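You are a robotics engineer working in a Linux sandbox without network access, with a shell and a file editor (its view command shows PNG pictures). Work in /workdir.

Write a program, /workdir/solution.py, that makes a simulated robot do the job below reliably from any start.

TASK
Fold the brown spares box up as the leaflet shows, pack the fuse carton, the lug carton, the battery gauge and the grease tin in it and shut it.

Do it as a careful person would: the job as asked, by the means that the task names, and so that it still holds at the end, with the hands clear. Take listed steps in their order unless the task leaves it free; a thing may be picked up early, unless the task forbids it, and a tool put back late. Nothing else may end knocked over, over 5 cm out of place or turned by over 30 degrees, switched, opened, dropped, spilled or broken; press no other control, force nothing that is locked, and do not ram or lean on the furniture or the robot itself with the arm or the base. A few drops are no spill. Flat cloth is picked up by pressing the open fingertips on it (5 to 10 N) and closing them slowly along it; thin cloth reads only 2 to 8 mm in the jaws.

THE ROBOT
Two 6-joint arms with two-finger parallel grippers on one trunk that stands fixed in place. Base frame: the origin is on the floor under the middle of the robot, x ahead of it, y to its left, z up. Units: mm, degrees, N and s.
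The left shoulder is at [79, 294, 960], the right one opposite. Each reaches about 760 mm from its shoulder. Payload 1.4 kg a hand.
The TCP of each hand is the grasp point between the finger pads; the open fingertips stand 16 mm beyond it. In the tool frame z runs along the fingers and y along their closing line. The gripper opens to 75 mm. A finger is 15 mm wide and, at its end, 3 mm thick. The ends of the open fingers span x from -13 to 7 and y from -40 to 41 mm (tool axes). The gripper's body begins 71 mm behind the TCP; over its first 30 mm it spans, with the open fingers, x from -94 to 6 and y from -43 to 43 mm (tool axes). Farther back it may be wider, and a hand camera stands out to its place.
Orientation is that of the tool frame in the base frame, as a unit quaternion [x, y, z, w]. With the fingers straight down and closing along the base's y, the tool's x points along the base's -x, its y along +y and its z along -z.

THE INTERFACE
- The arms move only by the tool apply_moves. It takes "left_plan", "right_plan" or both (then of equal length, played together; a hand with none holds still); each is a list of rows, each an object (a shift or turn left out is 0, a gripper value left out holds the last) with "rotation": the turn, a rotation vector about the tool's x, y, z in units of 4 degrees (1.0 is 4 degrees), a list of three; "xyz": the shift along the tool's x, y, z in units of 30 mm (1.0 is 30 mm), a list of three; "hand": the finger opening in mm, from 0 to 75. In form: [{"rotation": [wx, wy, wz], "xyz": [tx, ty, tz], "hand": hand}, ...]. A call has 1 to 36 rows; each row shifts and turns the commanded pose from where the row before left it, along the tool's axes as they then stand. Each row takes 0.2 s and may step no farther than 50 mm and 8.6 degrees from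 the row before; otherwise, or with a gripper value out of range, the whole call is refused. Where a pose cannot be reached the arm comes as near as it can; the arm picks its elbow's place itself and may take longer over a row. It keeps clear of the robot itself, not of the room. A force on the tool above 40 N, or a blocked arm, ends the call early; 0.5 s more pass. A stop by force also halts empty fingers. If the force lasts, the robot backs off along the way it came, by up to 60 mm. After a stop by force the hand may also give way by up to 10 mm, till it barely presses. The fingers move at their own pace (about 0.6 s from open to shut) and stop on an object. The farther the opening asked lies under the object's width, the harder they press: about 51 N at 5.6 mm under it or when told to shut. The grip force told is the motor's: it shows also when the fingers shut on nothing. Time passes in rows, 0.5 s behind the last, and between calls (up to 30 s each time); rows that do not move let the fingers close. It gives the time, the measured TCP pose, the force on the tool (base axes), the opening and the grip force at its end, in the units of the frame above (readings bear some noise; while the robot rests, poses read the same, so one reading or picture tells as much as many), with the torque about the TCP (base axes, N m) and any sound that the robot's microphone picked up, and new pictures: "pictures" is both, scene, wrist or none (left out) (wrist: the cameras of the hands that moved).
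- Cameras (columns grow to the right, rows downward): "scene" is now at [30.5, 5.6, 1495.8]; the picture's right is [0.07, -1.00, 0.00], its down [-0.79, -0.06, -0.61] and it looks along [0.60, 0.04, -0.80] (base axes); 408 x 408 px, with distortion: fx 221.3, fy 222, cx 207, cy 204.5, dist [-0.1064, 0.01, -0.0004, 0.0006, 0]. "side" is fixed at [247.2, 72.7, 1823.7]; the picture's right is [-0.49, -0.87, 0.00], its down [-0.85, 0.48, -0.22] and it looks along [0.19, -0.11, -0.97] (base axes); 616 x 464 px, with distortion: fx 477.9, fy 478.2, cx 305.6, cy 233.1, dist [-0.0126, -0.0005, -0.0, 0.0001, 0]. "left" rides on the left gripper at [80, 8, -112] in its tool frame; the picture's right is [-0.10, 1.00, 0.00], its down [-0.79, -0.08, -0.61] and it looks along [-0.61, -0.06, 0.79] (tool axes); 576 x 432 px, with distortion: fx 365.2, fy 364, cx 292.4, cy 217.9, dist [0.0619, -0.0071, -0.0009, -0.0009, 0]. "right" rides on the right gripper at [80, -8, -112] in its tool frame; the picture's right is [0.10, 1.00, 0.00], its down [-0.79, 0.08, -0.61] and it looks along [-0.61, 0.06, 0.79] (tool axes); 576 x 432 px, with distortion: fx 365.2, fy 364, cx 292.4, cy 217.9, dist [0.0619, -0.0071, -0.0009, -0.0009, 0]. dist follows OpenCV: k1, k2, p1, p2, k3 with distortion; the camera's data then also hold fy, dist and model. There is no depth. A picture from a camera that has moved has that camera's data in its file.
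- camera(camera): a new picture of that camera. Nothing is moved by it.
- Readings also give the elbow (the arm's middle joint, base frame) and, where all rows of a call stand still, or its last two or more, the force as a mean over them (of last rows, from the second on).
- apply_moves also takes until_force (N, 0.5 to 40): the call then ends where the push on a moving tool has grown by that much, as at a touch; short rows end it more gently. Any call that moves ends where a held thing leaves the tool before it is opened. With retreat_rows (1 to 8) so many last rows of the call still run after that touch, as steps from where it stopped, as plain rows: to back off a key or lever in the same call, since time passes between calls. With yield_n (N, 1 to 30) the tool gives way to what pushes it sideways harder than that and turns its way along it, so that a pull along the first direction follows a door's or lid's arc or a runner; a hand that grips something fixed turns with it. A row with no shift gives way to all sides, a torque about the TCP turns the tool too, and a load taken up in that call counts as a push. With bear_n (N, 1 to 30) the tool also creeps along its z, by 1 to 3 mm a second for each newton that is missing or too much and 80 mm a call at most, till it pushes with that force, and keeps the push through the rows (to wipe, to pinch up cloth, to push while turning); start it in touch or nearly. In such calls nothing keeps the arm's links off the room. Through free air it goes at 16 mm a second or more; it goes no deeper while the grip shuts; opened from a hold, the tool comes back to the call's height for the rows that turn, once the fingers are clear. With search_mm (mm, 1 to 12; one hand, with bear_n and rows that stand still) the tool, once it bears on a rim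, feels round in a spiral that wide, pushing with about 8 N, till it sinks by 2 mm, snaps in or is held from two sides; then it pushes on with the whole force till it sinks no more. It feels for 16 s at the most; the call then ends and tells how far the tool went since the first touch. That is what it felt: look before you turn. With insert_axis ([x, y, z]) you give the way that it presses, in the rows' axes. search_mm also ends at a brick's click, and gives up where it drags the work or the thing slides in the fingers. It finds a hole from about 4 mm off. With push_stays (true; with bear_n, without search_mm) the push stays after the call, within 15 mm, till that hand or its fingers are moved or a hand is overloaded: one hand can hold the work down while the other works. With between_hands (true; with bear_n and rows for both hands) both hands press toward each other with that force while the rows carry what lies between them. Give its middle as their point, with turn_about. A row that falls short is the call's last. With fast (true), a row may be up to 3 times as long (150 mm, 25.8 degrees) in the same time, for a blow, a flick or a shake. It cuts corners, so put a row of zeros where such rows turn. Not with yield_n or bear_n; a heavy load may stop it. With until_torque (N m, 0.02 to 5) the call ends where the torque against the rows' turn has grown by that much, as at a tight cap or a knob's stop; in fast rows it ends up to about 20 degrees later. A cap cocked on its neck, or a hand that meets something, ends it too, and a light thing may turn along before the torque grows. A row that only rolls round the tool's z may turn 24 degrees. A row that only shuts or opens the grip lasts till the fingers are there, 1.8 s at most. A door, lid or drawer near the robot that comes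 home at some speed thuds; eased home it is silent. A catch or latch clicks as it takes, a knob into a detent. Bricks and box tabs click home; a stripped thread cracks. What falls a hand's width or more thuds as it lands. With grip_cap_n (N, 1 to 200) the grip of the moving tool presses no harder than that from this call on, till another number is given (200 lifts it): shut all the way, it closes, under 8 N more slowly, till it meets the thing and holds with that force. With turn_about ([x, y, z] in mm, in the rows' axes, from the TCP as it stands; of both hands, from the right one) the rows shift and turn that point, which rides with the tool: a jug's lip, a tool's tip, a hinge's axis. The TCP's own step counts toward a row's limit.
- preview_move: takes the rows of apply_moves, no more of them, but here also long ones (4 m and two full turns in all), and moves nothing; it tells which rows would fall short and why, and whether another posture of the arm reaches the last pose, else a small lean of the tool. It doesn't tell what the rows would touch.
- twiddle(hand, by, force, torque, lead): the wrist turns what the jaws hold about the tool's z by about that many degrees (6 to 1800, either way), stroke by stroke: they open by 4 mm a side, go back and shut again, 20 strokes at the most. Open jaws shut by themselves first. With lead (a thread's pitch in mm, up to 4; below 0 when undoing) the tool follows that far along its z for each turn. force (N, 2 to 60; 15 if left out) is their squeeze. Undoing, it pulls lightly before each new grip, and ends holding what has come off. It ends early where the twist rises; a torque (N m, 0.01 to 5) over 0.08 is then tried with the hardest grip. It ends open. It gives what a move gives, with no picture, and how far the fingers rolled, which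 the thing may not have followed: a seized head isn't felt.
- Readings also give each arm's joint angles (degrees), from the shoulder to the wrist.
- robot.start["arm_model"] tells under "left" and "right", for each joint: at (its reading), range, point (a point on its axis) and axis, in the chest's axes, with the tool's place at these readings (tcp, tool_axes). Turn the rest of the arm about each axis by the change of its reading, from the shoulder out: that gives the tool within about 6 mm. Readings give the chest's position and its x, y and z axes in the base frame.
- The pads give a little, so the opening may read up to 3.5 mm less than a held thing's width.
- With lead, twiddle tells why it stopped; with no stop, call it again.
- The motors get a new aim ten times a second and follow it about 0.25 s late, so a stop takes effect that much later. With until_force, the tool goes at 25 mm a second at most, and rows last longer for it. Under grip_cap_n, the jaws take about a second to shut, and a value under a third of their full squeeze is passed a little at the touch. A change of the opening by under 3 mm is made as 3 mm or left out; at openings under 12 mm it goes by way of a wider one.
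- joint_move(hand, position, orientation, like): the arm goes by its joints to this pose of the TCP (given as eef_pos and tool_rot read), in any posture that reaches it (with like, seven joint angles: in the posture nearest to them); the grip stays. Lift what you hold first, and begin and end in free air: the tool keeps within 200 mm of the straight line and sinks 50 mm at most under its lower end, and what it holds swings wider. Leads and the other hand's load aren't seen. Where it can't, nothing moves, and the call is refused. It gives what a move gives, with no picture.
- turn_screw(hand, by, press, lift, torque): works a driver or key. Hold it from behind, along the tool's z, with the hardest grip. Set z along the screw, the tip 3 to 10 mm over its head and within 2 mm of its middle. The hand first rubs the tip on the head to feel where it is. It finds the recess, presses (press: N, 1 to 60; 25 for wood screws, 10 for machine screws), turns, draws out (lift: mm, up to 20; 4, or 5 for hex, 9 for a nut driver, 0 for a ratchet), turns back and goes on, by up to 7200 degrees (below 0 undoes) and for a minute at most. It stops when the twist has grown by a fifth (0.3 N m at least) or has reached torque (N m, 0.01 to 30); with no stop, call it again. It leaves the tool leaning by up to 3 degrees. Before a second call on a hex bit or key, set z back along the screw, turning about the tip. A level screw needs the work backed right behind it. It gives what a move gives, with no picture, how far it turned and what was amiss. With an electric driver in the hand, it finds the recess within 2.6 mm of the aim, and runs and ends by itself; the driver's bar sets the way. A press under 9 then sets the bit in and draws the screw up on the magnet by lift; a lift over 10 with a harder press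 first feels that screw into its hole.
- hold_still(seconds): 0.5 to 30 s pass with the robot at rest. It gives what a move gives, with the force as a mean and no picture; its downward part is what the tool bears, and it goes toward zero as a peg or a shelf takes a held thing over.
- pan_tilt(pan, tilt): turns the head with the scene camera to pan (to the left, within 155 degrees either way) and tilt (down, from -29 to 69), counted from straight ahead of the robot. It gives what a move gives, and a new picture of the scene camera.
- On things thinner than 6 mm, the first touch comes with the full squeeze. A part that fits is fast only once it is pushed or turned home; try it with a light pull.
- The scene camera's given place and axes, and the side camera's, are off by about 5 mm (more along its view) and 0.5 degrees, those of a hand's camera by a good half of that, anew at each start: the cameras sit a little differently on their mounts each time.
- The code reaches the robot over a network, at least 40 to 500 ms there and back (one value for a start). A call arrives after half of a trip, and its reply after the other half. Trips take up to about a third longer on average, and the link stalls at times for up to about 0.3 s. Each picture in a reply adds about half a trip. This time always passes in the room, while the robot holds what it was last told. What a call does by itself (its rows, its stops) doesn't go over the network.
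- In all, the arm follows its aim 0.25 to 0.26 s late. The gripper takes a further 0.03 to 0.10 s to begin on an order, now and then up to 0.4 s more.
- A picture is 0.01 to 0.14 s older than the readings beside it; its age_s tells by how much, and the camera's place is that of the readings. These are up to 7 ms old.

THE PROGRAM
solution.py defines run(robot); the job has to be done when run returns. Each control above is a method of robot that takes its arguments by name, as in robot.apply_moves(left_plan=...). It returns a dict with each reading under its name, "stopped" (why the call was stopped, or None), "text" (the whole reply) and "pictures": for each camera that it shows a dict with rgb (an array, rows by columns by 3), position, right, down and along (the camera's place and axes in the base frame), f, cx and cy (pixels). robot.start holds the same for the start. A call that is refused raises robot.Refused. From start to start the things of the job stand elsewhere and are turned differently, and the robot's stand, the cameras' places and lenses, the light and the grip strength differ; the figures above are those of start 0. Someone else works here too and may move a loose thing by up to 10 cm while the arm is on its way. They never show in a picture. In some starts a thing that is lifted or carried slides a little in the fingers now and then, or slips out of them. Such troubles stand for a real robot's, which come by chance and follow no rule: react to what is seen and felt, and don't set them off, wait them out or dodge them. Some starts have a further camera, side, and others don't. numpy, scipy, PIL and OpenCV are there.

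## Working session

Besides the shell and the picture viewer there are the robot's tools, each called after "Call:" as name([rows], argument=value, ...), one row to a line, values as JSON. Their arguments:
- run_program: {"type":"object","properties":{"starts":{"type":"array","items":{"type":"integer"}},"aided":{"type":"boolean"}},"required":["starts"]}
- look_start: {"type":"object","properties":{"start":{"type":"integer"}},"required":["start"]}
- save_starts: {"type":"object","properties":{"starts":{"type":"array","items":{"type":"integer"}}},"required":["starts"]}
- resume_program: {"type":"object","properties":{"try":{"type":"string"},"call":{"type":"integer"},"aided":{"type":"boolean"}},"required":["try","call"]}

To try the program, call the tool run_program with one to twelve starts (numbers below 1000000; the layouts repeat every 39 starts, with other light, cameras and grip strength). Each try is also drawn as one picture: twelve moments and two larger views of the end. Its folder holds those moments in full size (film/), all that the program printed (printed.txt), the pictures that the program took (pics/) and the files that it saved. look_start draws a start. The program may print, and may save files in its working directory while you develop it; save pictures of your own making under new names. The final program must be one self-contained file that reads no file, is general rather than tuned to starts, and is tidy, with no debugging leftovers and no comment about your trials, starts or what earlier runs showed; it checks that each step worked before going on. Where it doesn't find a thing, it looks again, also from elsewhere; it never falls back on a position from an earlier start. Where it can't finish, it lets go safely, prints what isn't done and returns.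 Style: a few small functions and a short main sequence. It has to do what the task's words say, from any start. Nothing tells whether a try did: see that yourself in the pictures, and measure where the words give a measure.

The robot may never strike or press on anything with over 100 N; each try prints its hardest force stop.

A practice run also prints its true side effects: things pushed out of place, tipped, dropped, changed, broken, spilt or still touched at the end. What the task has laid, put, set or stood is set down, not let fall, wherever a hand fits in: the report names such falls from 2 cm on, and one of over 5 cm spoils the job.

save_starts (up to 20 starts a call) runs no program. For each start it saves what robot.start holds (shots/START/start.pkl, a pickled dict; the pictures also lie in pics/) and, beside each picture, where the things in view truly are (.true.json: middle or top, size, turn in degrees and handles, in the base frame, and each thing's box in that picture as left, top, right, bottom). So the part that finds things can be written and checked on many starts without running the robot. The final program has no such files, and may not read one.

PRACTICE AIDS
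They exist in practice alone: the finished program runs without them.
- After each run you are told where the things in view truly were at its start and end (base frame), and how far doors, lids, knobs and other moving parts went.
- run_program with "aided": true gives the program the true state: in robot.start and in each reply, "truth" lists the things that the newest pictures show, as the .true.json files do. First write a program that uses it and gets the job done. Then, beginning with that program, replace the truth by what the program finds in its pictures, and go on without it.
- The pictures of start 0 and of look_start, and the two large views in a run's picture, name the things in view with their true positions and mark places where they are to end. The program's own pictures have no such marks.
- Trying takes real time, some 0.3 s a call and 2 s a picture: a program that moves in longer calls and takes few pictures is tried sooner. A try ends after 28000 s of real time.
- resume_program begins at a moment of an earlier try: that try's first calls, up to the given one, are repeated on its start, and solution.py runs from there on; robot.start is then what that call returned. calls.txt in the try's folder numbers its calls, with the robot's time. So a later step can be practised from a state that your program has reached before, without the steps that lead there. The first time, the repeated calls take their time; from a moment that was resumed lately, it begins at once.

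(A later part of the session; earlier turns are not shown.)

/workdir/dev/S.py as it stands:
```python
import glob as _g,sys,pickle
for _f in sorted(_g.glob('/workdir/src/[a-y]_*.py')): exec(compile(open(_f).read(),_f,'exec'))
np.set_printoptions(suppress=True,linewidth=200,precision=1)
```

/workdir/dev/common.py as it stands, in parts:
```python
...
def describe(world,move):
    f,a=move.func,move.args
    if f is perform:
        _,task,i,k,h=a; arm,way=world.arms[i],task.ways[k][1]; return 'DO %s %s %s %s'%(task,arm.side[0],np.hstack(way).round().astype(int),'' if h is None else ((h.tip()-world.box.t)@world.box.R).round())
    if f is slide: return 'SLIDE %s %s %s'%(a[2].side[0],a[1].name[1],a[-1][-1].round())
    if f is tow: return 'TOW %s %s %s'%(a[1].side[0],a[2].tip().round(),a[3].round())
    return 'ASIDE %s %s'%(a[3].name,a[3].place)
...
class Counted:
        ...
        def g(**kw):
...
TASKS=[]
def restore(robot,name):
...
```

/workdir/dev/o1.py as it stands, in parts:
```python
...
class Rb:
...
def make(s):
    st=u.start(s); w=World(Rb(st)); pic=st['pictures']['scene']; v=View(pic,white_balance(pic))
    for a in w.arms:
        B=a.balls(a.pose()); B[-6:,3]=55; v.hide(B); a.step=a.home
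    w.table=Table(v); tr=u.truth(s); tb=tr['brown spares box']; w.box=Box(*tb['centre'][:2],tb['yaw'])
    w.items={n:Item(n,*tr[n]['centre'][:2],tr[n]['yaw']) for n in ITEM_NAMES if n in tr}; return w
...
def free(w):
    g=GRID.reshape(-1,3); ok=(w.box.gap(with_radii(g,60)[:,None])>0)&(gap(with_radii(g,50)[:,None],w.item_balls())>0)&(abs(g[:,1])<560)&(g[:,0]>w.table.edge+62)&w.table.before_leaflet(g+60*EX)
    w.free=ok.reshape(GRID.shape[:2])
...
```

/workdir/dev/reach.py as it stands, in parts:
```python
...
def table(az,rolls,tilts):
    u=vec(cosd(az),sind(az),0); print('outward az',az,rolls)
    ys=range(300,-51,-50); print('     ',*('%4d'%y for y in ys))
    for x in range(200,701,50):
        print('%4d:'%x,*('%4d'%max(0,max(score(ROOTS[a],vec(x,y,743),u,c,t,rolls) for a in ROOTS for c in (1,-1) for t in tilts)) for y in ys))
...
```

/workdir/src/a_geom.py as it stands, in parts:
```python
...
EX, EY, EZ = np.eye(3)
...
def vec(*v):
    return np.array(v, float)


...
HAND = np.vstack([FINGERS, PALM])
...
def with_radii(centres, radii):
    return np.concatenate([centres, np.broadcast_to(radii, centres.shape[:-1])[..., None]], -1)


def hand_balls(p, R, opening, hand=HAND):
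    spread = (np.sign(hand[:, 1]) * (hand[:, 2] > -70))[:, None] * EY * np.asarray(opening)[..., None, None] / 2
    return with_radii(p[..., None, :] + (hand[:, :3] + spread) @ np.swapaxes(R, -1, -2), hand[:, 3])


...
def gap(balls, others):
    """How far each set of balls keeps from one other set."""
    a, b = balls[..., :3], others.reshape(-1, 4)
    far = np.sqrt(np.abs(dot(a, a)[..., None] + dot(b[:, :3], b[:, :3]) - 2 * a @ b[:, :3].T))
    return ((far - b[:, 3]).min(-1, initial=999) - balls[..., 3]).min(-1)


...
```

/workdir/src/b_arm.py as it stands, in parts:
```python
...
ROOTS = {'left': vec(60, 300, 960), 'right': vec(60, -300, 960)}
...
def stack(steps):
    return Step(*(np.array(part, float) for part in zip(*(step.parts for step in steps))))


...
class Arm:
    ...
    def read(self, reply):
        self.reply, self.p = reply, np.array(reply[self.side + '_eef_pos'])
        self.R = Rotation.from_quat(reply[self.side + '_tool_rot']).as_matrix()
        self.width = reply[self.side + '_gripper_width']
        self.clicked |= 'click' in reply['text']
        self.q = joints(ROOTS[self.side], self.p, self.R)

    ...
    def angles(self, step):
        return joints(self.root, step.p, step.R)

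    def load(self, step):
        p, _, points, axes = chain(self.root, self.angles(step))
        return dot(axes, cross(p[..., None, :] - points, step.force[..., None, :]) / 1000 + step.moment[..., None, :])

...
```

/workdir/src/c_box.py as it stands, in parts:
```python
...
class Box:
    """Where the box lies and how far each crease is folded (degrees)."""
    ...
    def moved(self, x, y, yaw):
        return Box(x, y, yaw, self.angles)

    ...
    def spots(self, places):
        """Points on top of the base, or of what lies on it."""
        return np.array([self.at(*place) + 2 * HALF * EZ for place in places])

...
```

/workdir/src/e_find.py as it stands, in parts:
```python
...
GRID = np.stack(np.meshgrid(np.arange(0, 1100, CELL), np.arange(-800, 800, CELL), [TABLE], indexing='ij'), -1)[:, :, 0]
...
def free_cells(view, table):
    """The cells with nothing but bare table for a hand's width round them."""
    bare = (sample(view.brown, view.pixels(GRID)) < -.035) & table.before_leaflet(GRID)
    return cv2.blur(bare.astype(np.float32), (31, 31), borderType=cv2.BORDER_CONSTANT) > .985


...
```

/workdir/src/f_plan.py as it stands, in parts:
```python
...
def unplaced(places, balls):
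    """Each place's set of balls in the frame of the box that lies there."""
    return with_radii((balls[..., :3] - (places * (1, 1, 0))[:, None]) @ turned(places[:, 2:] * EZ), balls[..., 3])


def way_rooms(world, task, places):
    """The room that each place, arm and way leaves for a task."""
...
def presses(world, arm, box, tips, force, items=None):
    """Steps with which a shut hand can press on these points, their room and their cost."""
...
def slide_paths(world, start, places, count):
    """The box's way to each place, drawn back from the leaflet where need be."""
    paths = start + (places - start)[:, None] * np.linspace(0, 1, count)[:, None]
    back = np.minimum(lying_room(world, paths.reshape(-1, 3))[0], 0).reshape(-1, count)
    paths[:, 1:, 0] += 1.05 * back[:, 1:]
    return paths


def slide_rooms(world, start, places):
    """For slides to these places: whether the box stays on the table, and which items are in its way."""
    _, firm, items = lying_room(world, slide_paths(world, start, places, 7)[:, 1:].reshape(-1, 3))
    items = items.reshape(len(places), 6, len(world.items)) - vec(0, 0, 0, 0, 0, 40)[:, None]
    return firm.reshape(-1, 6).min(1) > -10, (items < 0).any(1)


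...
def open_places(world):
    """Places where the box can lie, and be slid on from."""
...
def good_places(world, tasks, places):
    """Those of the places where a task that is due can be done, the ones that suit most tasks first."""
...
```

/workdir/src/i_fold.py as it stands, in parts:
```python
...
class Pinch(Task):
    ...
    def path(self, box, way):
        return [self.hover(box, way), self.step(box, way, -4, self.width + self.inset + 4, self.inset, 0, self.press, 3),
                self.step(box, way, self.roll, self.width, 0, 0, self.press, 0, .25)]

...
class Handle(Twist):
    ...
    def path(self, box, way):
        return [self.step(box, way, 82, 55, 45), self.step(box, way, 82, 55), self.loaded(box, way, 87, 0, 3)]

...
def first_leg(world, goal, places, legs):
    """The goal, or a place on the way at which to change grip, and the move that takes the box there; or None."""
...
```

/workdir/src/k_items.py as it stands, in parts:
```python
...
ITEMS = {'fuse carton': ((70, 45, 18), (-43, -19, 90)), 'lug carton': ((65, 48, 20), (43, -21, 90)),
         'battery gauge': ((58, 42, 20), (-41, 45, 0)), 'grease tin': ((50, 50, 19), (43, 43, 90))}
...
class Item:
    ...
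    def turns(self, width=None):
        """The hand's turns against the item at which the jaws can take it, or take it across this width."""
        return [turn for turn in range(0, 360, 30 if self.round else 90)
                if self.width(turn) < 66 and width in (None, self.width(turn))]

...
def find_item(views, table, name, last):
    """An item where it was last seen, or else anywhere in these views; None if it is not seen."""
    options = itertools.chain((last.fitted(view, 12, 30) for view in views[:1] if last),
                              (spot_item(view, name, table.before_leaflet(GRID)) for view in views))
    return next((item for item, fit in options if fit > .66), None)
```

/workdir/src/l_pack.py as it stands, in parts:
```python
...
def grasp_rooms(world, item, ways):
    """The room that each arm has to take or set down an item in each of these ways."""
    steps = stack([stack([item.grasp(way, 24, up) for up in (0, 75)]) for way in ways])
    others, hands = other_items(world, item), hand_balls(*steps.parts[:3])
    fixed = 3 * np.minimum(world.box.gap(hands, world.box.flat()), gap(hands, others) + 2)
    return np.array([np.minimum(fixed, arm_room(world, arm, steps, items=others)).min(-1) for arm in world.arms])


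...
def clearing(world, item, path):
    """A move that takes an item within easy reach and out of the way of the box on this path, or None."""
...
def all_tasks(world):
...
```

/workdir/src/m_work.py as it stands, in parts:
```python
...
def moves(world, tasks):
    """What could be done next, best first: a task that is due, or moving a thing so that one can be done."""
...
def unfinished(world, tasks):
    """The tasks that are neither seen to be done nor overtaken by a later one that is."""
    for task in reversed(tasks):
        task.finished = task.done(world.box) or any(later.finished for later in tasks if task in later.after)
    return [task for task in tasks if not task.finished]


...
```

```bash
cd /workdir && for s in 8 12 16 20; do echo "== $s"; dev/q 070 $s 200; done
```

```text
== 8
 cal l 0.76 cal r 0.50 frame [2.1 1.6 0.1] edge 238.0 [422,78,-37]
66 t177 TOW l [453 116 743.] [-46 77 0.] L0,2 [384,145,-38]
76 t204 P right side l [ 0 -1] L2,1 w44>43 d-4>-4 [387,143,-38] {rs=16}
90 t233 P right side l [-24 -1] L1,1 w44>36 d-3>-5 [rs=17] {rs=30}
104 t262 P right side l [24 -1] L2,1 w28>2 d-2>-2 [rs=32] {rs=59}
118 t290 P left side l [24 -1] L2,1 !!123 left hand out of reach, : row 1 (row 1: the arm would meet the robot's body; short by 11.0 mm and 2.0 degrees) again: a move was cut short: out o
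 task.do(world, arm, task.ways[k][1], hold)
 arm.go(at(level, opening, d, lift, press - 1, 3), pace=4)
 stop = send(plans, pace > 48)
 raise Trouble('a move was cut short: ' + ended)
<run_path>.Trouble: a move was cut short: out of reach
During handling of the above exception, another exception occurred:
 arm.go(arm.step.but(opening=min(75, arm.width + 16 * (arm.width > 1))))
 stop = send(plans, pace > 48)
 raise Trouble('a move was cut short: ' + ended)
<run_path>.Trouble: a move was cut short: out of reach
== 12
 cal l 0.36 cal r 0.50 frame [-3.4 6.8 0.3] edge 234.0 [452,-10,160]
62 t137 ASIDE grease tin [ 512 -480 0.] look_at [-2 0 0.] 0.85 []
78 t176 TOW r [436 -46 743.] [-55 -89 -0.] L-2,0 [413,-77,160]
88 t196 P right side r [-24 1] L0,-2 w48>40 d1>-3 [] {rs=14}
102 t223 P right side r [-24 1] L0,-1 w44>30 d-2>-5 [rs=15] {rs=36}
116 t251 P left side r [24 -1] L-1,0 w44>4 d-0>-5 [408,-76,160 rs=36 ls=14]
130 t279 P left side r [24 -1] L-1,0 w42>32 d-3>-4 [405,-76,159 ls=28] {ls=23}
144 t305 P left side r [24 -1] L0,0 w29>12 d-1>0 [ls=64]
158 t332 F left side r [-118 0 -15 1] L-1,0 [398,-74,160 lbe=-30 ls=89] {lfe=-29}
173 t386 SLIDE l 1 [436 106 145.] L-2,-1 [457,80,144 rs=48] {lfe=-29}
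185 t424 F right side r [118 0 30 -1] L0,-2 [458,83,144 rfe=-29 rbe=-29 rs=89] {lfe=-29}
200 t483 F right front ear l [ 122 -112 90 -1] [-60 170 3.] L-2,-2 L-1,-2 [rfe=87 lfe=-24 rs=92] {rfe=96 lfe=-29}
222 t559 F right back ear l [122 112 -90 1] [-60 170 3.] L-2,-2 L-4,-1 [rbe=85] {rfe=95 lfe=-29}
244 t632 SLIDE r -1 [356 29 189.] L0,-5 [356,18,-172] {rfe=95}
256 t666 F left front ear l [-123 -108 -75 -1] [ 60 170 3.] L-1,-1 L-3,0 [lfe=84] {rfe=95}
278 t735 F left back ear r [-123 105 65 1] [ -60 -100 3.] L-3,-1 L-2,-1 [ls=91] {rfe=95 lbe=87}
300 t807 ASIDE battery gauge [ 384 -480 0.] look_at [-4 -1 -1.] 0.77 [lbe=86] {rfe=95}
316 t853 SLIDE r -1 [ 436 -185 98.] L-1,-1 [436,-194,98 ls=89] {rfe=95}
328 t882 SLIDE l 1 [416 -41 8.] L-1,0? [418,-47,9] {e3,3,-1 rfe=94}
341 t912 P top r [24 -1] L2,2 w59>28 d7>1 [wt=11 rfe=81 rs=89] {rfe=94}
355 t936 P top r [24 -1] L2,1 w57>47 d6>3 [iw=2 wt=20] {rfe=94}
369 t959 rolling the front wall over r [ 0 -1 0] [-0 62 3.] L2,2 L1,1 *click [420,-44,9 iw=98 wt=81 fw=90 rfe=90 lfe=90 ls=91]
390 t1010 P right wing l [0 1] L3,2 w35>3 d-5>-5 [417,-43,11 rs=91 rw=5] {rw=8}
404 t1035 P right wing l [-15 1] L3,2 w36>35 d-2>-3 [rw=21] {e4,2,-1 rw=26}
418 t1059 P right wing l [15 1] L4,2 w33>32 d-3>-3 [rw=27]
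432 t1083 P right wing l [0 1] L4,2 w32>29 d-2>-2 [rw=32] {e4,1,-0}
446 t1106 P left wing l [-15 -1] L4,-1 w39>33 d2>0 [416,-44,9 lw=18] {e4,1,-0}
460 t1132 P left wing l [ 0 -1] L3,-1 w36>22 d1>-0 [lw=41] {e4,1,-0}
474 t1159 P flap l [0 1] L3,2 w36>34 d-1>-0 [416,-50,9 flap=12] {e4,2,-1}
488 t1182 P flap l [-15 1] L3,2 w37>25 d-0>-3 [415,-45,9 flap=35]
502 t1205 F right wing l [111 211 0 -1] L4,2 [426,-41,9 rw=93] {e5,2,-1}
517 t1259 SLIDE l -1 [456 -28 68.] L4,2 [459,-31,68] {e3,-3,0}
529 t1294 SLIDE r -1 [416 22 173.] L2,-1 [412,18,174]
541 t1325 F left wing r [-111 211 0 1] L-2,0 [408,17,174 lw=90]
556 t1378 raising the lid r [-30 287 -30 1] [45 -0 3.] L-3,0 L-2,0 [bw=18 flap=47]
576 t1425 raising the back wall r [ 0 -1 0] [ 0 -22 3.] L-2,-2 L-2,-2 [rbe=87 bw=40 lid=9]
592 t1468 packing the fuse carton l [0 0] look_at [-1 1 1.] 1.00 L-4,-1 held [-1 -4 -0.] 0.71 44.6 packed [-2 -2 -0.] 0.97 [rbe=90 lbe=90]
613 t1511 packing the lug carton l [ 0 -15] look_at [-6 -2 1.] 0.83 L-3,-1 held [-1 0 -1.] 0.63 47.7 packed [ 1 -2 -1.] 0.83 []
634 t1550 packing the battery gauge r [270 0] look_at [-3 -2 -0.] 0.90 L-2,-2 held [-4 4 -0.] 0.52 57.6 packed [-2 -5 6.] 0.65 []
655 t1597 packing the grease tin r [180 0] look_at [-5 -2 0.] 0.66 again: the grease tin is not in the fingers []
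667 t1622 packing the grease tin r [180 15] look_at [-3 0 0.] 0.85 L-1,-1 held [-1 -3 0.] 0.53 48.6 packed [ 2 -1 0.] 0.97 [rs=89]
688 t1665 shutting the lid r [ 25 -1 -15] [ 48 -20 22.] L-2,-3 L-2,-1
 699 bw=90 lid=38 flap=54 fw=90 rw=93 lw=90 box [2 1.] 1 front [-33 162.] rear [ 3 153.] w34 edge [-53 159.]
 704 bw=90 lid=39 flap=50 fw=90 rw=93 lw=90 box [2 1.] 1 front [-33 162.] rear [ 2 153.] w34 edge [-54 160.]
 707 bw=87 lid=70 flap=57 fw=90 rw=93 lw=90 box [2 1.] 1 front [-73 95.] rear [-19 97.] w50 edge [-85 84.]
 710 bw=86 lid=80 flap=57 fw=90 rw=93 lw=90 box [ 2 11.] 3 front [-79 68.] rear [-15 77.] w62 edge [-88 56.]
 713 bw=87 lid=85 flap=56 fw=90 rw=93 lw=90 box [ 1 18.] 4 front [-83 52.] rear [-10 67.] w72 edge [-89 41.]
 716 bw=89 lid=86 flap=44 fw=90 rw=93 lw=90 box [ 1 18.] 4 front [-88 48.] rear [-14 59.] w73 edge [-96 37.]
 720 bw=90 lid=88 flap=22 fw=90 rw=93 lw=90 box [ 3 11.] 3 front [-19 56.] rear [-16 55.] w0 edge [-104 43.] [407,6,176 rbe=88 bw=52 lid=53 flap=36]
725 t1724 shutting the lid r [ 0 -1 -15] [-32 -20 22.] L-2,-3 L0,-2
 735 bw=68 lid=59 flap=36 fw=90 rw=91 lw=89 box [-0 2.] 0 front [ 11 159.] rear [ 48 152.] w34 edge [-28 173.]
 740 bw=72 lid=58 flap=36 fw=90 rw=91 lw=89 box [-0 2.] 0 front [ 3 156.] rear [ 40 149.] w34 edge [-37 167.]
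 743 bw=86 lid=77 flap=37 fw=90 rw=94 lw=91 box [-0 -9.] 0 front [-40 89.] rear [13 93.] w50 edge [-93 79.]
 746 bw=87 lid=87 flap=37 fw=90 rw=94 lw=91 box [-0 -9.] 0 front [-45 65.] rear [19 76.] w62 edge [-97 44.]
 749 bw=89 lid=87 flap=32 fw=90 rw=94 lw=91 box [-0 -9.] 0 front [-48 59.] rear [25 75.] w72 edge [-100 40.]
 752 bw=90 lid=88 flap=18 fw=90 rw=94 lw=91 box [-0 -9.] 0 front [-48 56.] rear [26 68.] w72 edge [-104 45.]
 755 bw=90 lid=88 flap=16 fw=90 rw=94 lw=91 box [-0 -9.] 0 front [-47 56.] rear [23 66.] w69 edge [-105 46.]
 758 bw=90 lid=88 flap=16 fw=90 rw=94 lw=91 box [-0 -9.] 0 front [-47 56.] rear [21 65.] w66 edge [-105 46.]
 761 bw=90 lid=88 flap=14 fw=90 rw=94 lw=91 box [-0 -9.] 0 front [-46 56.] rear [18 64.] w62 edge [-105 47.]
 764 bw=89 lid=89 flap=14 fw=90 rw=94 lw=91 box [-0 -9.] 0 front [-45 56.] rear [16 64.] w58 edge [-104 47.]
 767 bw=89 lid=89 flap=13 fw=90 rw=94 lw=91 box [-0 -9.] 0 front [-44 56.] rear [15 63.] w56 edge [-104 47.]
 770 bw=88 lid=90 flap=13 fw=90 rw=94 lw=91 box [-0 -9.] 0 front [-42 56.] rear [13 63.] w53 edge [-103 48.]
 774 bw=88 lid=89 flap=18 fw=90 rw=94 lw=91 box [ 1 -12.] 0 front [ 8 55.] rear [11 54.] w0 edge [-103 46.] [407,21,176 rs=91 lid=55 flap=27] {flap=21}
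AssertionError
== 16
 cal l 0.71 cal r 0.43 frame [11.7 10.8 0.7] edge 290.0 [501,18,-5]
64 t155 ASIDE fuse carton [352 576 0.] look_at [ 0 -1 -2.] 1.00 []
80 t197 TOW l [518 73 743.] [-143 -71 -0.] L2,1 [378,-43,-8]
90 t220 P right side r [24 -1] L2,1 w44>42 d-1>-0 [383,-43,-8] {rs=14}
104 t247 P right side r [24 -1] L3,2 w44>34 d-1>-0 [rs=17] {rs=26}
118 t274 P right side r [24 -1] L0,1 w15>12 d-2>2 [rs=33] {rs=64}
132 t302 F right side r [118 0 -15 1] L1,-2 [386,-41,-7 rfe=-31 rs=63] {rbe=-30 rs=92}
147 t358 SLIDE r 1 [352 -21 -52.] L1,-1 [335,-29,-51 rbe=-31 rs=88]
159 t393 SLIDE r 1 [ 392 79 -157.] L1,-1 [384,68,-157]
171 t421 P left side l [0 1] L-2,0 w44>39 d-2>-2 [381,65,-156 ls=17]
185 t447 P left side l [-24 1] L-1,2 w44>35 d1>0 [ls=37] {ls=40}
199 t472 F left side l [-118 0 15 -1] L-2,-1 [391,61,-155 lfe=-34 ls=92] {lbe=-33}
214 t527 F left front ear l [-123 -108 -75 -1] [ 60 170 3.] L0,-1 L-2,1 [390,58,-151 lfe=81 lbe=-34 ls=88]
236 t600 F right back ear r [123 108 -75 1] [ -60 -100 3.] L-2,2 L-2,1 [rbe=85]
258 t670 SLIDE l -1 [ 352 106 -166.] L-1,-1 [336,97,-166]
270 t701 F left back ear r [-123 108 75 1] [ -60 -100 3.] L-2,1 L-4,-1 [ls=91] {lbe=86}
292 t774 SLIDE r -1 [ 452 100 -196.] L-2,0 [443,91,164 lbe=85]
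 raise Trouble('the arms cannot reach for ' + str(pending[0]))
<run_path>.Trouble: the arms cannot reach for P top
== 20
 raise Trouble('the arms cannot reach for ' + str(pending[0]))
<run_path>.Trouble: the arms cannot reach for P right side
```

```bash
cd /workdir/dev && cat > off.py <<'EOF'
exec(open('/workdir/dev/o1.py').read().split("if __name__")[0])
import glob
def offline(ck,survey=None):
    w=restore(Rb({}),ck)
    for a in w.arms: a.step=a.home
    if survey:
        d=pickle.load(open(survey,'rb')); w.box=Box(*d['found'][0],d['found'][1])
    free(w); return w
def last_survey(run): return [f for f in sorted(glob.glob('/workdir/runs/%s/look_*.pkl'%run)) if pickle.load(open(f,'rb'))['kind']=='survey'][-1]
EOF
cat > x.py <<'EOF'
exec(open('off.py').read())
for ck,run in (('070s0_354','070_start0'),('070s2_269','070_start2'),('070s6_273','070_start6'),('070s16_292','070_start16'),('070s12_341',None)):
    w=offline(ck,run and last_survey(run)); P=unfinished(w,TASKS); t=P[0]; print(ck,t,{k:round(a) for k,a in w.box.angles.items() if abs(a)>3})
    box=w.box.moved(0,0,0); steps=stack([stack(t.path(box,way)) for _,way in t.ways])
    print(box.gap(hand_balls(*steps.parts[:3]),t.touches).round().tolist())
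    pl=open_places(w); r=way_rooms(w,t,pl).max((1,2)); print(len(pl),(r>5).sum(),(r>9).sum(),(r>18).sum(),r.max())
EOF
OMP_NUM_THREADS=1 python3 x.py; ./p 200 070_start20 | head -20
```

```text
070s0_354 lifting the top {('side', 1): 93, ('front ear', 1): 90, ('back ear', 1): 85, ('side', -1): 93, ('front ear', -1): 86, ('back ear', -1): 84}
[[46.0, 33.0, -7.0], [48.0, 37.0, -4.0], [36.0, 29.0, -10.0], [37.0, 31.0, -1.0], [40.0, 34.0, -3.0], [40.0, 33.0, -8.0]]
1209 272 0 0 8.214687189519447
070s2_269 lifting the top {('side', 1): 93, ('front ear', 1): 86, ('back ear', 1): 85, ('side', -1): 92, ('front ear', -1): 86, ('back ear', -1): 86}
[[46.0, 33.0, -7.0], [46.0, 33.0, -6.0], [36.0, 29.0, -10.0], [37.0, 31.0, -3.0], [37.0, 30.0, -3.0], [37.0, 29.0, -9.0]]
1304 0 0 0 2.730138074211567
070s6_273 lifting the top {('side', 1): 94, ('front ear', 1): 84, ('back ear', 1): 86, ('side', -1): 92, ('front ear', -1): 85, ('back ear', -1): 87}
[[45.0, 32.0, -8.0], [45.0, 32.0, -6.0], [35.0, 28.0, -10.0], [36.0, 30.0, -3.0], [36.0, 29.0, -3.0], [36.0, 27.0, -8.0]]
1500 0 0 0 3.874572543620694
070s16_292 lifting the top {('side', 1): 90, ('front ear', 1): 86, ('back ear', 1): 84, ('side', -1): 92, ('front ear', -1): 83, ('back ear', -1): 86}
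[[44.0, 29.0, -6.0], [46.0, 33.0, -8.0], [33.0, 26.0, -8.0], [34.0, 28.0, -2.0], [36.0, 31.0, -2.0], [35.0, 29.0, -10.0]]
1729 397 0 0 6.825287836113316
070s12_341 lifting the top {('side', 1): 92, ('front ear', 1): 94, ('back ear', 1): 85, ('side', -1): 89, ('front ear', -1): 87, ('back ear', -1): 86}
[[47.0, 34.0, -7.0], [50.0, 41.0, -0.0], [36.0, 30.0, -10.0], [37.0, 32.0, 3.0], [44.0, 37.0, -1.0], [43.0, 37.0, -4.0]]
1134 665 326 230 19.776103193367256
 cal l 0.61 cal r 0.63 frame [-6.7 2.6 0.1] edge 326.0 [528,100,157]Traceback (most recent call last):
 File "solution.py", line 2195, in run
 try: trial(Counted(robot))
 ~~~~~^^^^^^^^^^^^^^^^
 File "solution.py", line 2207, in trial
 work(w,TASKS); print(); show(w,'end',full=True)
 ~~~~^^^^^^^^^
 File "solution.py", line 2046, in work
 raise Trouble('the arms cannot reach for ' + str(pending[0]))
<run_path>.Trouble: the arms cannot reach for lifting the right side
```

```bash
cd /workdir/dev && cat > x.py <<'EOF'
exec(open('off.py').read())
w=offline('070s0_354',last_survey('070_start0')); t=unfinished(w,TASKS)[0]; box=w.box.moved(0,0,0)
for roll in (38,43):
  t.roll=roll
  for along in (12,18,24,30):
    s=t.path(box,(along,-1))[-1]; B=hand_balls(*s.parts[:3]); g=box.gap(B[:,None],t.touches); k=np.argsort(g)[:3]; print(roll,along,[(g[i].round(1),HAND[i].round()) for i in k])
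w=make(20); d=pickle.load(open(last_survey('070_start20'),'rb')); w.box=Box(*d['found'][0]); w.table.__dict__.update(d['table']); print(w.box.place,w.table.edge,w.table.foot,[i.place for i in w.items.values()]); free(w)
tasks=all_tasks(w); P=unfinished(w,tasks); pl=open_places(w); print(len(pl))
for t in P[:2]:
    r=way_rooms(w,t,pl).max((1,2)); print(t,r.round())
print(pl.round())
print(list(good_places(w,P,pl)))
EOF
OMP_NUM_THREADS=1 python3 x.py | sed 's/np.float64//g; s/array//g' | cut -c1-220 | head -60
```

```text
38 12 [((2.2), ([-40.,   6., -48.,   7.])), ((3.4), ([-52.,   5., -48.,   6.])), ((7.2), ([-44.,   8., -64.,   9.]))]
38 18 [((3.5), ([-52.,   5., -48.,   6.])), ((5.3), ([-40.,   6., -48.,   7.])), ((7.9), ([-44.,   8., -64.,   9.]))]
38 24 [((4.0), ([-52.,   5., -48.,   6.])), ((4.5), ([ -2.,   9., -48.,  10.])), ((8.4), ([-57.,   7., -64.,   8.]))]
38 30 [((-1.1), ([ -2.,   9., -48.,  10.])), ((6.7), ([-52.,   5., -48.,   6.])), ((6.9), ([  0.,   6., -32.,   8.]))]
43 12 [((-2.8), ([-40.,   6., -48.,   7.])), ((-2.1), ([-52.,   5., -48.,   6.])), ((4.4), ([-44.,   8., -64.,   9.]))]
43 18 [((-2.0), ([-52.,   5., -48.,   6.])), ((1.9), ([-40.,   6., -48.,   7.])), ((5.1), ([-57.,   7., -64.,   8.]))]
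43 24 [((-1.3), ([-52.,   5., -48.,   6.])), ((3.9), ([ -2.,   9., -48.,  10.])), ((5.4), ([-57.,   7., -64.,   8.]))]
43 30 [((-2.0), ([ -2.,   9., -48.,  10.])), ((2.9), ([-52.,   5., -48.,   6.])), ((4.5), ([  0.,   6., -32.,   8.]))]
((522.6051967077274), (101.4812863734523), (156.88566107529394)) 326.0 [810.1 179.4 740. ] [([ 377.,  299., -170.]), ([718., 323.,  84.]), ([ 680., -226.,   56.]), ([ 560., -322.,  140.])]
101
lifting the right side [-99. -99. -99. -99. -99. -99. -99. -99. -99. -99. -99. -99. -99. -99. -99. -99. -99. -99. -99. -99. -99. -99. -99. -99. -99. -99. -99. -99. -99. -99. -99. -99. -99. -99. -99. -99. -99. -99. -99.
 -99. -99. -99. -99. -99. -99. -99. -99. -99. -99. -99. -99. -99. -99. -99. -99. -99. -99. -99. -99. -99. -99. -99. -99. -99. -99. -99. -99. -99. -99. -99. -99. -99. -99. -99. -99. -99. -99. -99.
 -99. -99. -99. -99. -99. -99. -99. -99. -99. -99. -99. -99. -99. -99. -99. -99. -99. -99. -99. -99. -99. -99. -99.]
lifting the left side [ 18.  19.  20. -99. -99. -99. -99.   5.   8.  12.  13.  17. -99. -99. -99. -99. -99. -99.   6.  10.   2.   2. -99. -99. -99. -99. -99. -99. -99.   1.  -0.   0. -99. -99. -99. -99. -99. -99. -99.
 -99.  -2.  -1. -99. -99. -99. -99. -99. -99. -99. -99. -99. -99. -99. -99. -99. -99. -99. -99. -99. -99. -99. -99. -99. -99. -99. -99. -99. -99. -99. -99. -99. -99. -99. -99. -99. -99. -99. -99.
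 -99. -99. -99. -99. -99. -99. -99. -99. -99. -99. -99. -99. -99. -99. -99. -99. -99. -99. -99. -99. -99. -99. -99.]
[[ 408. -193.  157.]
 [ 408. -143.  157.]
 [ 408.  -93.  157.]
 [ 408.  -43.  157.]
 [ 408.    7.  157.]
 [ 408.   57.  157.]
 [ 408.  107.  157.]
 [ 408.  157.  157.]
 [ 408.  207.  157.]
 [ 408.  257.  157.]
 [ 428. -193.  157.]
 [ 428. -143.  157.]
 [ 428.  -93.  157.]
 [ 428.  -43.  157.]
 [ 428.    7.  157.]
 [ 428.   57.  157.]
 [ 428.  107.  157.]
 [ 428.  157.  157.]
 [ 428.  207.  157.]
 [ 428.  257.  157.]
 [ 448. -193.  157.]
 [ 448. -143.  157.]
 [ 448.  -93.  157.]
 [ 448.  -43.  157.]
 [ 448.    7.  157.]
 [ 448.   57.  157.]
 [ 448.  107.  157.]
 [ 448.  157.  157.]
 [ 448.  207.  157.]
 [ 448.  257.  157.]
 [ 468. -193.  157.]
 [ 468. -143.  157.]
 [ 468.  -93.  157.]
 [ 468.  -43.  157.]
 [ 468.    7.  157.]
 [ 468.   57.  157.]
 [ 468.  107.  157.]
 [ 468.  157.  157.]
 [ 468.  207.  157.]
 [ 468.  257.  157.]
 [ 488. -193.  157.]
 [ 488. -143.  157.]
 [ 488.  -93.  157.]
 [ 488.  -43.  157.]
```

```bash
cd /workdir/dev && cat > x.py <<'EOF'
exec(open('off.py').read())
w=make(20); d=pickle.load(open(last_survey('070_start20'),'rb')); w.box=Box(*d['found'][0]); w.table.__dict__.update(d['table']); free(w)
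tasks=all_tasks(w); P=unfinished(w,tasks); pl=open_places(w); start=vec(*w.box.place)
for g in good_places(w,P,pl):
    print(g.round(),[x for x in slide_rooms(w,start,g[None])],[ (lambda l:l and l[0].round())(first_leg(w,g,pl,legs)) for legs in (2,3)])
    bl=list(itertools.compress(w.items.values(), slide_rooms(w, start, g[None])[1][0]))
    if bl: print('  clear',bl[0].name,clearing(w,bl[0],slide_paths(w,start,g[None],7)[0]))
print(next(filter(None,moves(w,P)),None))
EOF
OMP_NUM_THREADS=1 python3 x.py | sed 's/np.float64//g; s/array//g' | cut -c1-220 | head -60
```

```text
[408. -93. 157.] [([ True]), ([[False, False, False, False]])] [([408., -93., 157.]), ([408., -93., 157.])]
[408. -93. 157.] [([ True]), ([[False, False, False, False]])] [([408., -93., 157.]), ([408., -93., 157.])]
[428. 257. 157.] [([ True]), ([[ True, False, False, False]])] [([428., 257., 157.]), ([428., 257., 157.])]
  clear fuse carton functools.partial(<function set_aside at 0x7f11dbd69080>, <__main__.World object at 0x7f11dc49fa10>, <__main__.Arm object at 0x7f11dc49fb60>, [(0, 0), (180, 0)], <__main__.Item object at 0x7f11dc009e2
functools.partial(<function tow at 0x7f11dbfe22a0>, <__main__.World object at 0x7f11dc49fa10>, <__main__.Arm object at 0x7f11dc49fb60>, <__main__.Step object at 0x7f11dbd21750>, ([-114.6, -193. ,    0. ]))
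```

```bash
cd /workdir/dev && cat > x.py <<'EOF'
exec(open('off.py').read())
for f in sorted(glob.glob('ck/070s*'))[::25]:
    d=pickle.load(open(f,'rb'))[0]; print(f,[((a['root']-ROOTS[a['side']]).round(),a['offset'].round(1)) for a in d])
w=make(20); d=pickle.load(open(last_survey('070_start20'),'rb')); w.box=Box(*d['found'][0]); w.table.__dict__.update(d['table']); free(w)
tips=w.box.spots([(0,45),(30,45),(-30,45),(60,45)])
for dx in (0,-5,-10,-15):
  for a in w.arms: a.root=ROOTS[a.side]+dx*EX
  tasks=all_tasks(w); P=unfinished(w,tasks); pl=open_places(w)
  print(dx,[g.round() for g in good_places(w,P,pl)],way_rooms(w,P[1],pl).max(),[presses(w,a,w.box,tips,7)[1].max(initial=-9) for a in w.arms])
EOF
OMP_NUM_THREADS=1 python3 x.py | sed 's/np.float64//g; s/array//g' | cut -c1-220 | head -60
```

```text
ck/070s0_103.pkl [(([-19.,  -5.,  -5.]), ([ 0.8, -1.9, -0.8, -2.5, -1.9,  5.1])), (([-2., -4., -1.]), ([-1.1, -0.5, -0.7,  0.9,  2.5,  0.4]))]
ck/070s12_158.pkl [(([10., 11., -2.]), ([-0. , -0.8, -0.5,  1.6, -0.1, -3. ])), (([-0., 10., -2.]), ([ 0.2, -0.8, -0.5,  0.4, -1.5, -0.1]))]
ck/070s12_541.pkl [(([10., 11., -2.]), ([-0. , -0.8, -0.5,  1.6, -0.1, -3. ])), (([-0., 10., -2.]), ([ 0.2, -0.8, -0.5,  0.4, -1.5, -0.1]))]
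ck/070s16_270.pkl [(([25.,  4.,  1.]), ([ 0.6, -0.9,  0.1,  1.9,  0. ,  2.1])), (([32.,  6., -4.]), ([ 0.6, -0.7, -0.6,  4.4, -0.8,  3.9]))]
ck/070s3_163.pkl [(([ 1.,  0., -2.]), ([-0.6, -1. , -0.6, -0.8,  2.3,  3.1])), (([-6.,  8., -0.]), ([-0.2, -1. , -0.7, -2. , -0.5, -1.2]))]
ck/070s6_251.pkl [(([-18.,   5.,  -2.]), ([ 0. , -1.2, -1.1, -2.5, -0.4, -2.5])), (([ 4.,  1., -4.]), ([ 0.6, -0.7, -0.7,  2.3, -1.2,  0.8]))]
0 [([408., -93., 157.]), ([408., -93., 157.]), ([428., 257., 157.])] 19.59446992577124 [(30.0), (30.0)]
-5 [([ 408., -112.,  157.]), ([ 408., -112.,  157.]), ([408., 238., 157.])] 19.113156762509853 [(30.0), (30.0)]
-10 [([ 408., -123.,  157.]), ([ 408., -123.,  157.])] 18.58407053283573 [(30.0), (29.9047310575626)]
-15 [([ 408., -124.,  157.])] 17.92830404062166 [(30.0), (29.5006207453982)]
```

```bash
cd /workdir/dev && cat > x.py <<'EOF'
exec(open('off.py').read()); exec(open('M.py').read().split('\n',1)[1])
w=make(20); d=load(last_survey('070_start20')); w.box=Box(*d['found'][0]); w.table=d['T']; w.free=free_cells(d['V'][0],w.table)
w.items={n:find_item(d['V'],w.table,n,None) for n in ITEMS}; print([i.place for i in w.items.values()])
for dx in (0,-10,-20,-25):
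  for a in w.arms: a.root=ROOTS[a.side]+dx*EX
  w.rng=np.random.default_rng(0); w.heading=[]
  tasks=all_tasks(w); P=unfinished(w,tasks); pl=open_places(w); start=vec(*w.box.place); print(dx,len(pl),pl[:,0].min())
  for g in good_places(w,P,pl): print(g.round(),[x for x in slide_rooms(w,start,g[None])],[ (lambda l:l and l[0].round())(first_leg(w,g,pl,legs)) for legs in (2,3)])
EOF
OMP_NUM_THREADS=1 python3 x.py | sed 's/np.float64//g; s/array//g' | cut -c1-220 | head -60
```

```text
[([374.4, 302.2,   9.9]), ([716.2, 326.6, -93. ]), ([ 672.4, -223.6,   58.8]), ([ 554.8, -320.2,    0. ])]
0 101 408.0
[408. -93. 157.] [([ True]), ([[False, False, False,  True]])] [([408., -93., 157.]), ([408., -93., 157.])]
[408. -93. 157.] [([ True]), ([[False, False, False,  True]])] [([408., -93., 157.]), ([408., -93., 157.])]
[428. 257. 157.] [([ True]), ([[ True, False, False, False]])] [([428., 257., 157.]), ([428., 257., 157.])]
-10 101 408.0
[ 408. -143.  157.] [([ True]), ([[False, False, False,  True]])] [([ 408., -143.,  157.]), ([ 408., -143.,  157.])]
[ 408. -193.  157.] [([ True]), ([[False, False, False,  True]])] [([ 408., -193.,  157.]), ([ 408., -193.,  157.])]
[408. 257. 157.] [([ True]), ([[ True, False, False, False]])] [([408., 257., 157.]), ([408., 257., 157.])]
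-20 101 408.0
[ 408. -143.  157.] [([ True]), ([[False, False, False,  True]])] [([ 408., -143.,  157.]), ([ 408., -143.,  157.])]
[408. 257. 157.] [([ True]), ([[ True, False, False, False]])] [([408., 257., 157.]), ([408., 257., 157.])]
-25 101 408.0
[ 408. -193.  157.] [([ True]), ([[False, False, False,  True]])] [([ 408., -193.,  157.]), ([ 408., -193.,  157.])]
```

```bash
cd /workdir/dev && cat > x.py <<'EOF'
exec(open('off.py').read()); exec(open('M.py').read().split('\n',1)[1])
w=make(20); d=load(last_survey('070_start20')); w.box=Box(*d['found'][0]); w.table=d['T']; w.free=free_cells(d['V'][0],w.table)
w.items={n:find_item(d['V'],w.table,n,None) for n in ITEMS}; rng=np.random.default_rng(1)
for it in range(14):
  for a in w.arms: a.root=ROOTS[a.side]+rng.normal(size=3)*(10,6,2)-7*EX; a.offset=rng.normal(size=6)*(.6,.6,.4,2.5,2,3)+(0,-.9,-.6,0,0,0)
  w.rng=np.random.default_rng(0); w.heading=[]
  tasks=all_tasks(w); P=unfinished(w,tasks); m=next(filter(None,moves(w,P)),None); pl=open_places(w)
  print([(round(a.root[0]-60),a.offset[3:5].round()) for a in w.arms],m and describe(w,m),way_rooms(w,P[1],pl).max((0,2)).round())
EOF
OMP_NUM_THREADS=1 python3 x.py | sed 's/np.float64//g; s/array//g' | cut -c1-220 | head -60
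```

```text
[(-4, ([-1.,  1.])), (-4, ([1., 0.]))] ASIDE grease tin [ 512. -448.    0.] [11. 19.]
[(-15, ([-7., -4.])), (-11, ([5., 1.]))] ASIDE grease tin [ 544. -448.    0.] [10. 18.]
[(-12, ([-0., -2.])), (-6, ([-2.,  1.]))] ASIDE grease tin [ 544. -448.    0.] [12. 19.]
[(2, ([0., 1.])), (-18, ([1., 2.]))] ASIDE grease tin [ 544. -448.    0.] [13. 18.]
[(-15, ([-0., -1.])), (-5, ([-0.,  1.]))] ASIDE grease tin [ 544. -448.    0.] [10. 19.]
[(2, ([-0.,  0.])), (-4, ([ 1., -2.]))] ASIDE grease tin [ 512. -448.    0.] [12. 19.]
[(11, ([0., 0.])), (-2, ([2., 5.]))] ASIDE grease tin [ 512. -448.    0.] [13. 19.]
[(-20, ([-1.,  1.])), (-15, ([ 4., -0.]))] None [11. 18.]
[(-2, ([ 2., -1.])), (-16, ([-0.,  2.]))] None [12. 18.]
[(-13, ([-1., -0.])), (-6, ([-3.,  1.]))] ASIDE grease tin [ 544. -448.    0.] [11. 19.]
[(-2, ([-2.,  0.])), (-5, ([-4.,  2.]))] ASIDE grease tin [ 544. -448.    0.] [12. 19.]
[(-2, ([-2., -0.])), (12, ([-1., -0.]))] ASIDE grease tin [ 512. -448.    0.] [12. 21.]
[(-11, ([-1., -0.])), (-12, ([ 1., -1.]))] ASIDE grease tin [ 544. -448.    0.] [11. 18.]
[(-3, ([ 0., -0.])), (-23, ([ 1., -1.]))] None [12. 16.]
```

```bash
cd /workdir/dev && cat > x.py <<'EOF'
exec(open('off.py').read()); exec(open('M.py').read().split('\n',1)[1])
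w=make(20); d=load(last_survey('070_start20')); w.box=Box(*d['found'][0]); w.table=d['T']; w.free=free_cells(d['V'][0],w.table)
w.items={n:find_item(d['V'],w.table,n,None) for n in ITEMS}; rng=np.random.default_rng(1)
for a in w.arms: a.root=ROOTS[a.side]-20*EX
tasks=all_tasks(w); P=unfinished(w,tasks); pl=open_places(w); start=vec(*w.box.place)
for g in good_places(w,P,pl):
    path=slide_paths(w,start,g[None],7)[0]; bl=list(itertools.compress(w.items.values(), slide_rooms(w, start, g[None])[1][0])); item=bl[0]
    ways = [(turn, tilt) for turn in item.turns() for tilt in (0, 15, -15, 30, -30, 45, -45)]
    rooms = grasp_rooms(w, item, ways); print(g.round(),item.name,rooms.max(1),clearing(w,item,path) is not None)
    spots = GRID[::8, ::8][w.free[::8, ::8]]
    clear = w.box.moved(0, 0, 0).gap(unplaced(path, with_radii(spots, 46)[None])[:, :, None]).min(0); print(spots[clear>55][:,:2].astype(int).tolist())
EOF
OMP_NUM_THREADS=1 python3 x.py | sed 's/np.float64//g; s/array//g' | cut -c1-700 | head -60
```

```text
[ 408. -143.  157.] grease tin [-77.7  30. ] False
[[416, 416], [416, 448], [416, 480], [448, 416], [448, 448], [448, 480], [480, 416], [480, 448], [480, 480], [512, 416], [512, 448], [512, 480], [544, -448], [544, 416], [544, 448], [544, 480], [576, -448], [576, -416], [576, 384], [576, 416], [576, 448], [576, 480], [576, 512], [608, -448], [608, -416], [608, 384], [608, 416], [608, 448], [608, 480], [608, 512], [608, 544], [640, -448], [640, -416], [640, 384], [640, 416], [640, 448], [640, 480], [640, 512], [640, 544], [672, -448], [672, -416], [672, -384], [672, -352], [672, -320], [672, 416], [672, 448], [672, 480], [672, 512], [672, 544], [672, 576], [704, -448], [704, -416], [704, -384], [704, -352], [704, -320], [704, -128], [704, 416
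[408. 257. 157.] fuse carton [ 30.  -30.6] False
[[416, -448], [416, -416], [416, -384], [416, -352], [416, -320], [448, -448], [448, -416], [448, -384], [448, -352], [448, -320], [480, -448], [480, -416], [512, -448], [512, -416], [544, -448], [544, -416], [576, -448], [576, -416], [576, 512], [608, -448], [608, -416], [608, 480], [608, 512], [608, 544], [640, -448], [640, -416], [640, 480], [640, 512], [640, 544], [672, -448], [672, -416], [672, -384], [672, -352], [672, -320], [672, 416], [672, 448], [672, 480], [672, 512], [672, 544], [672, 576], [704, -448], [704, -416], [704, -384], [704, -352], [704, -320], [704, -128], [704, 416], [704, 448], [704, 480], [704, 512], [704, 544], [704, 576], [736, -448], [736, -416], [736, -384], [73
```

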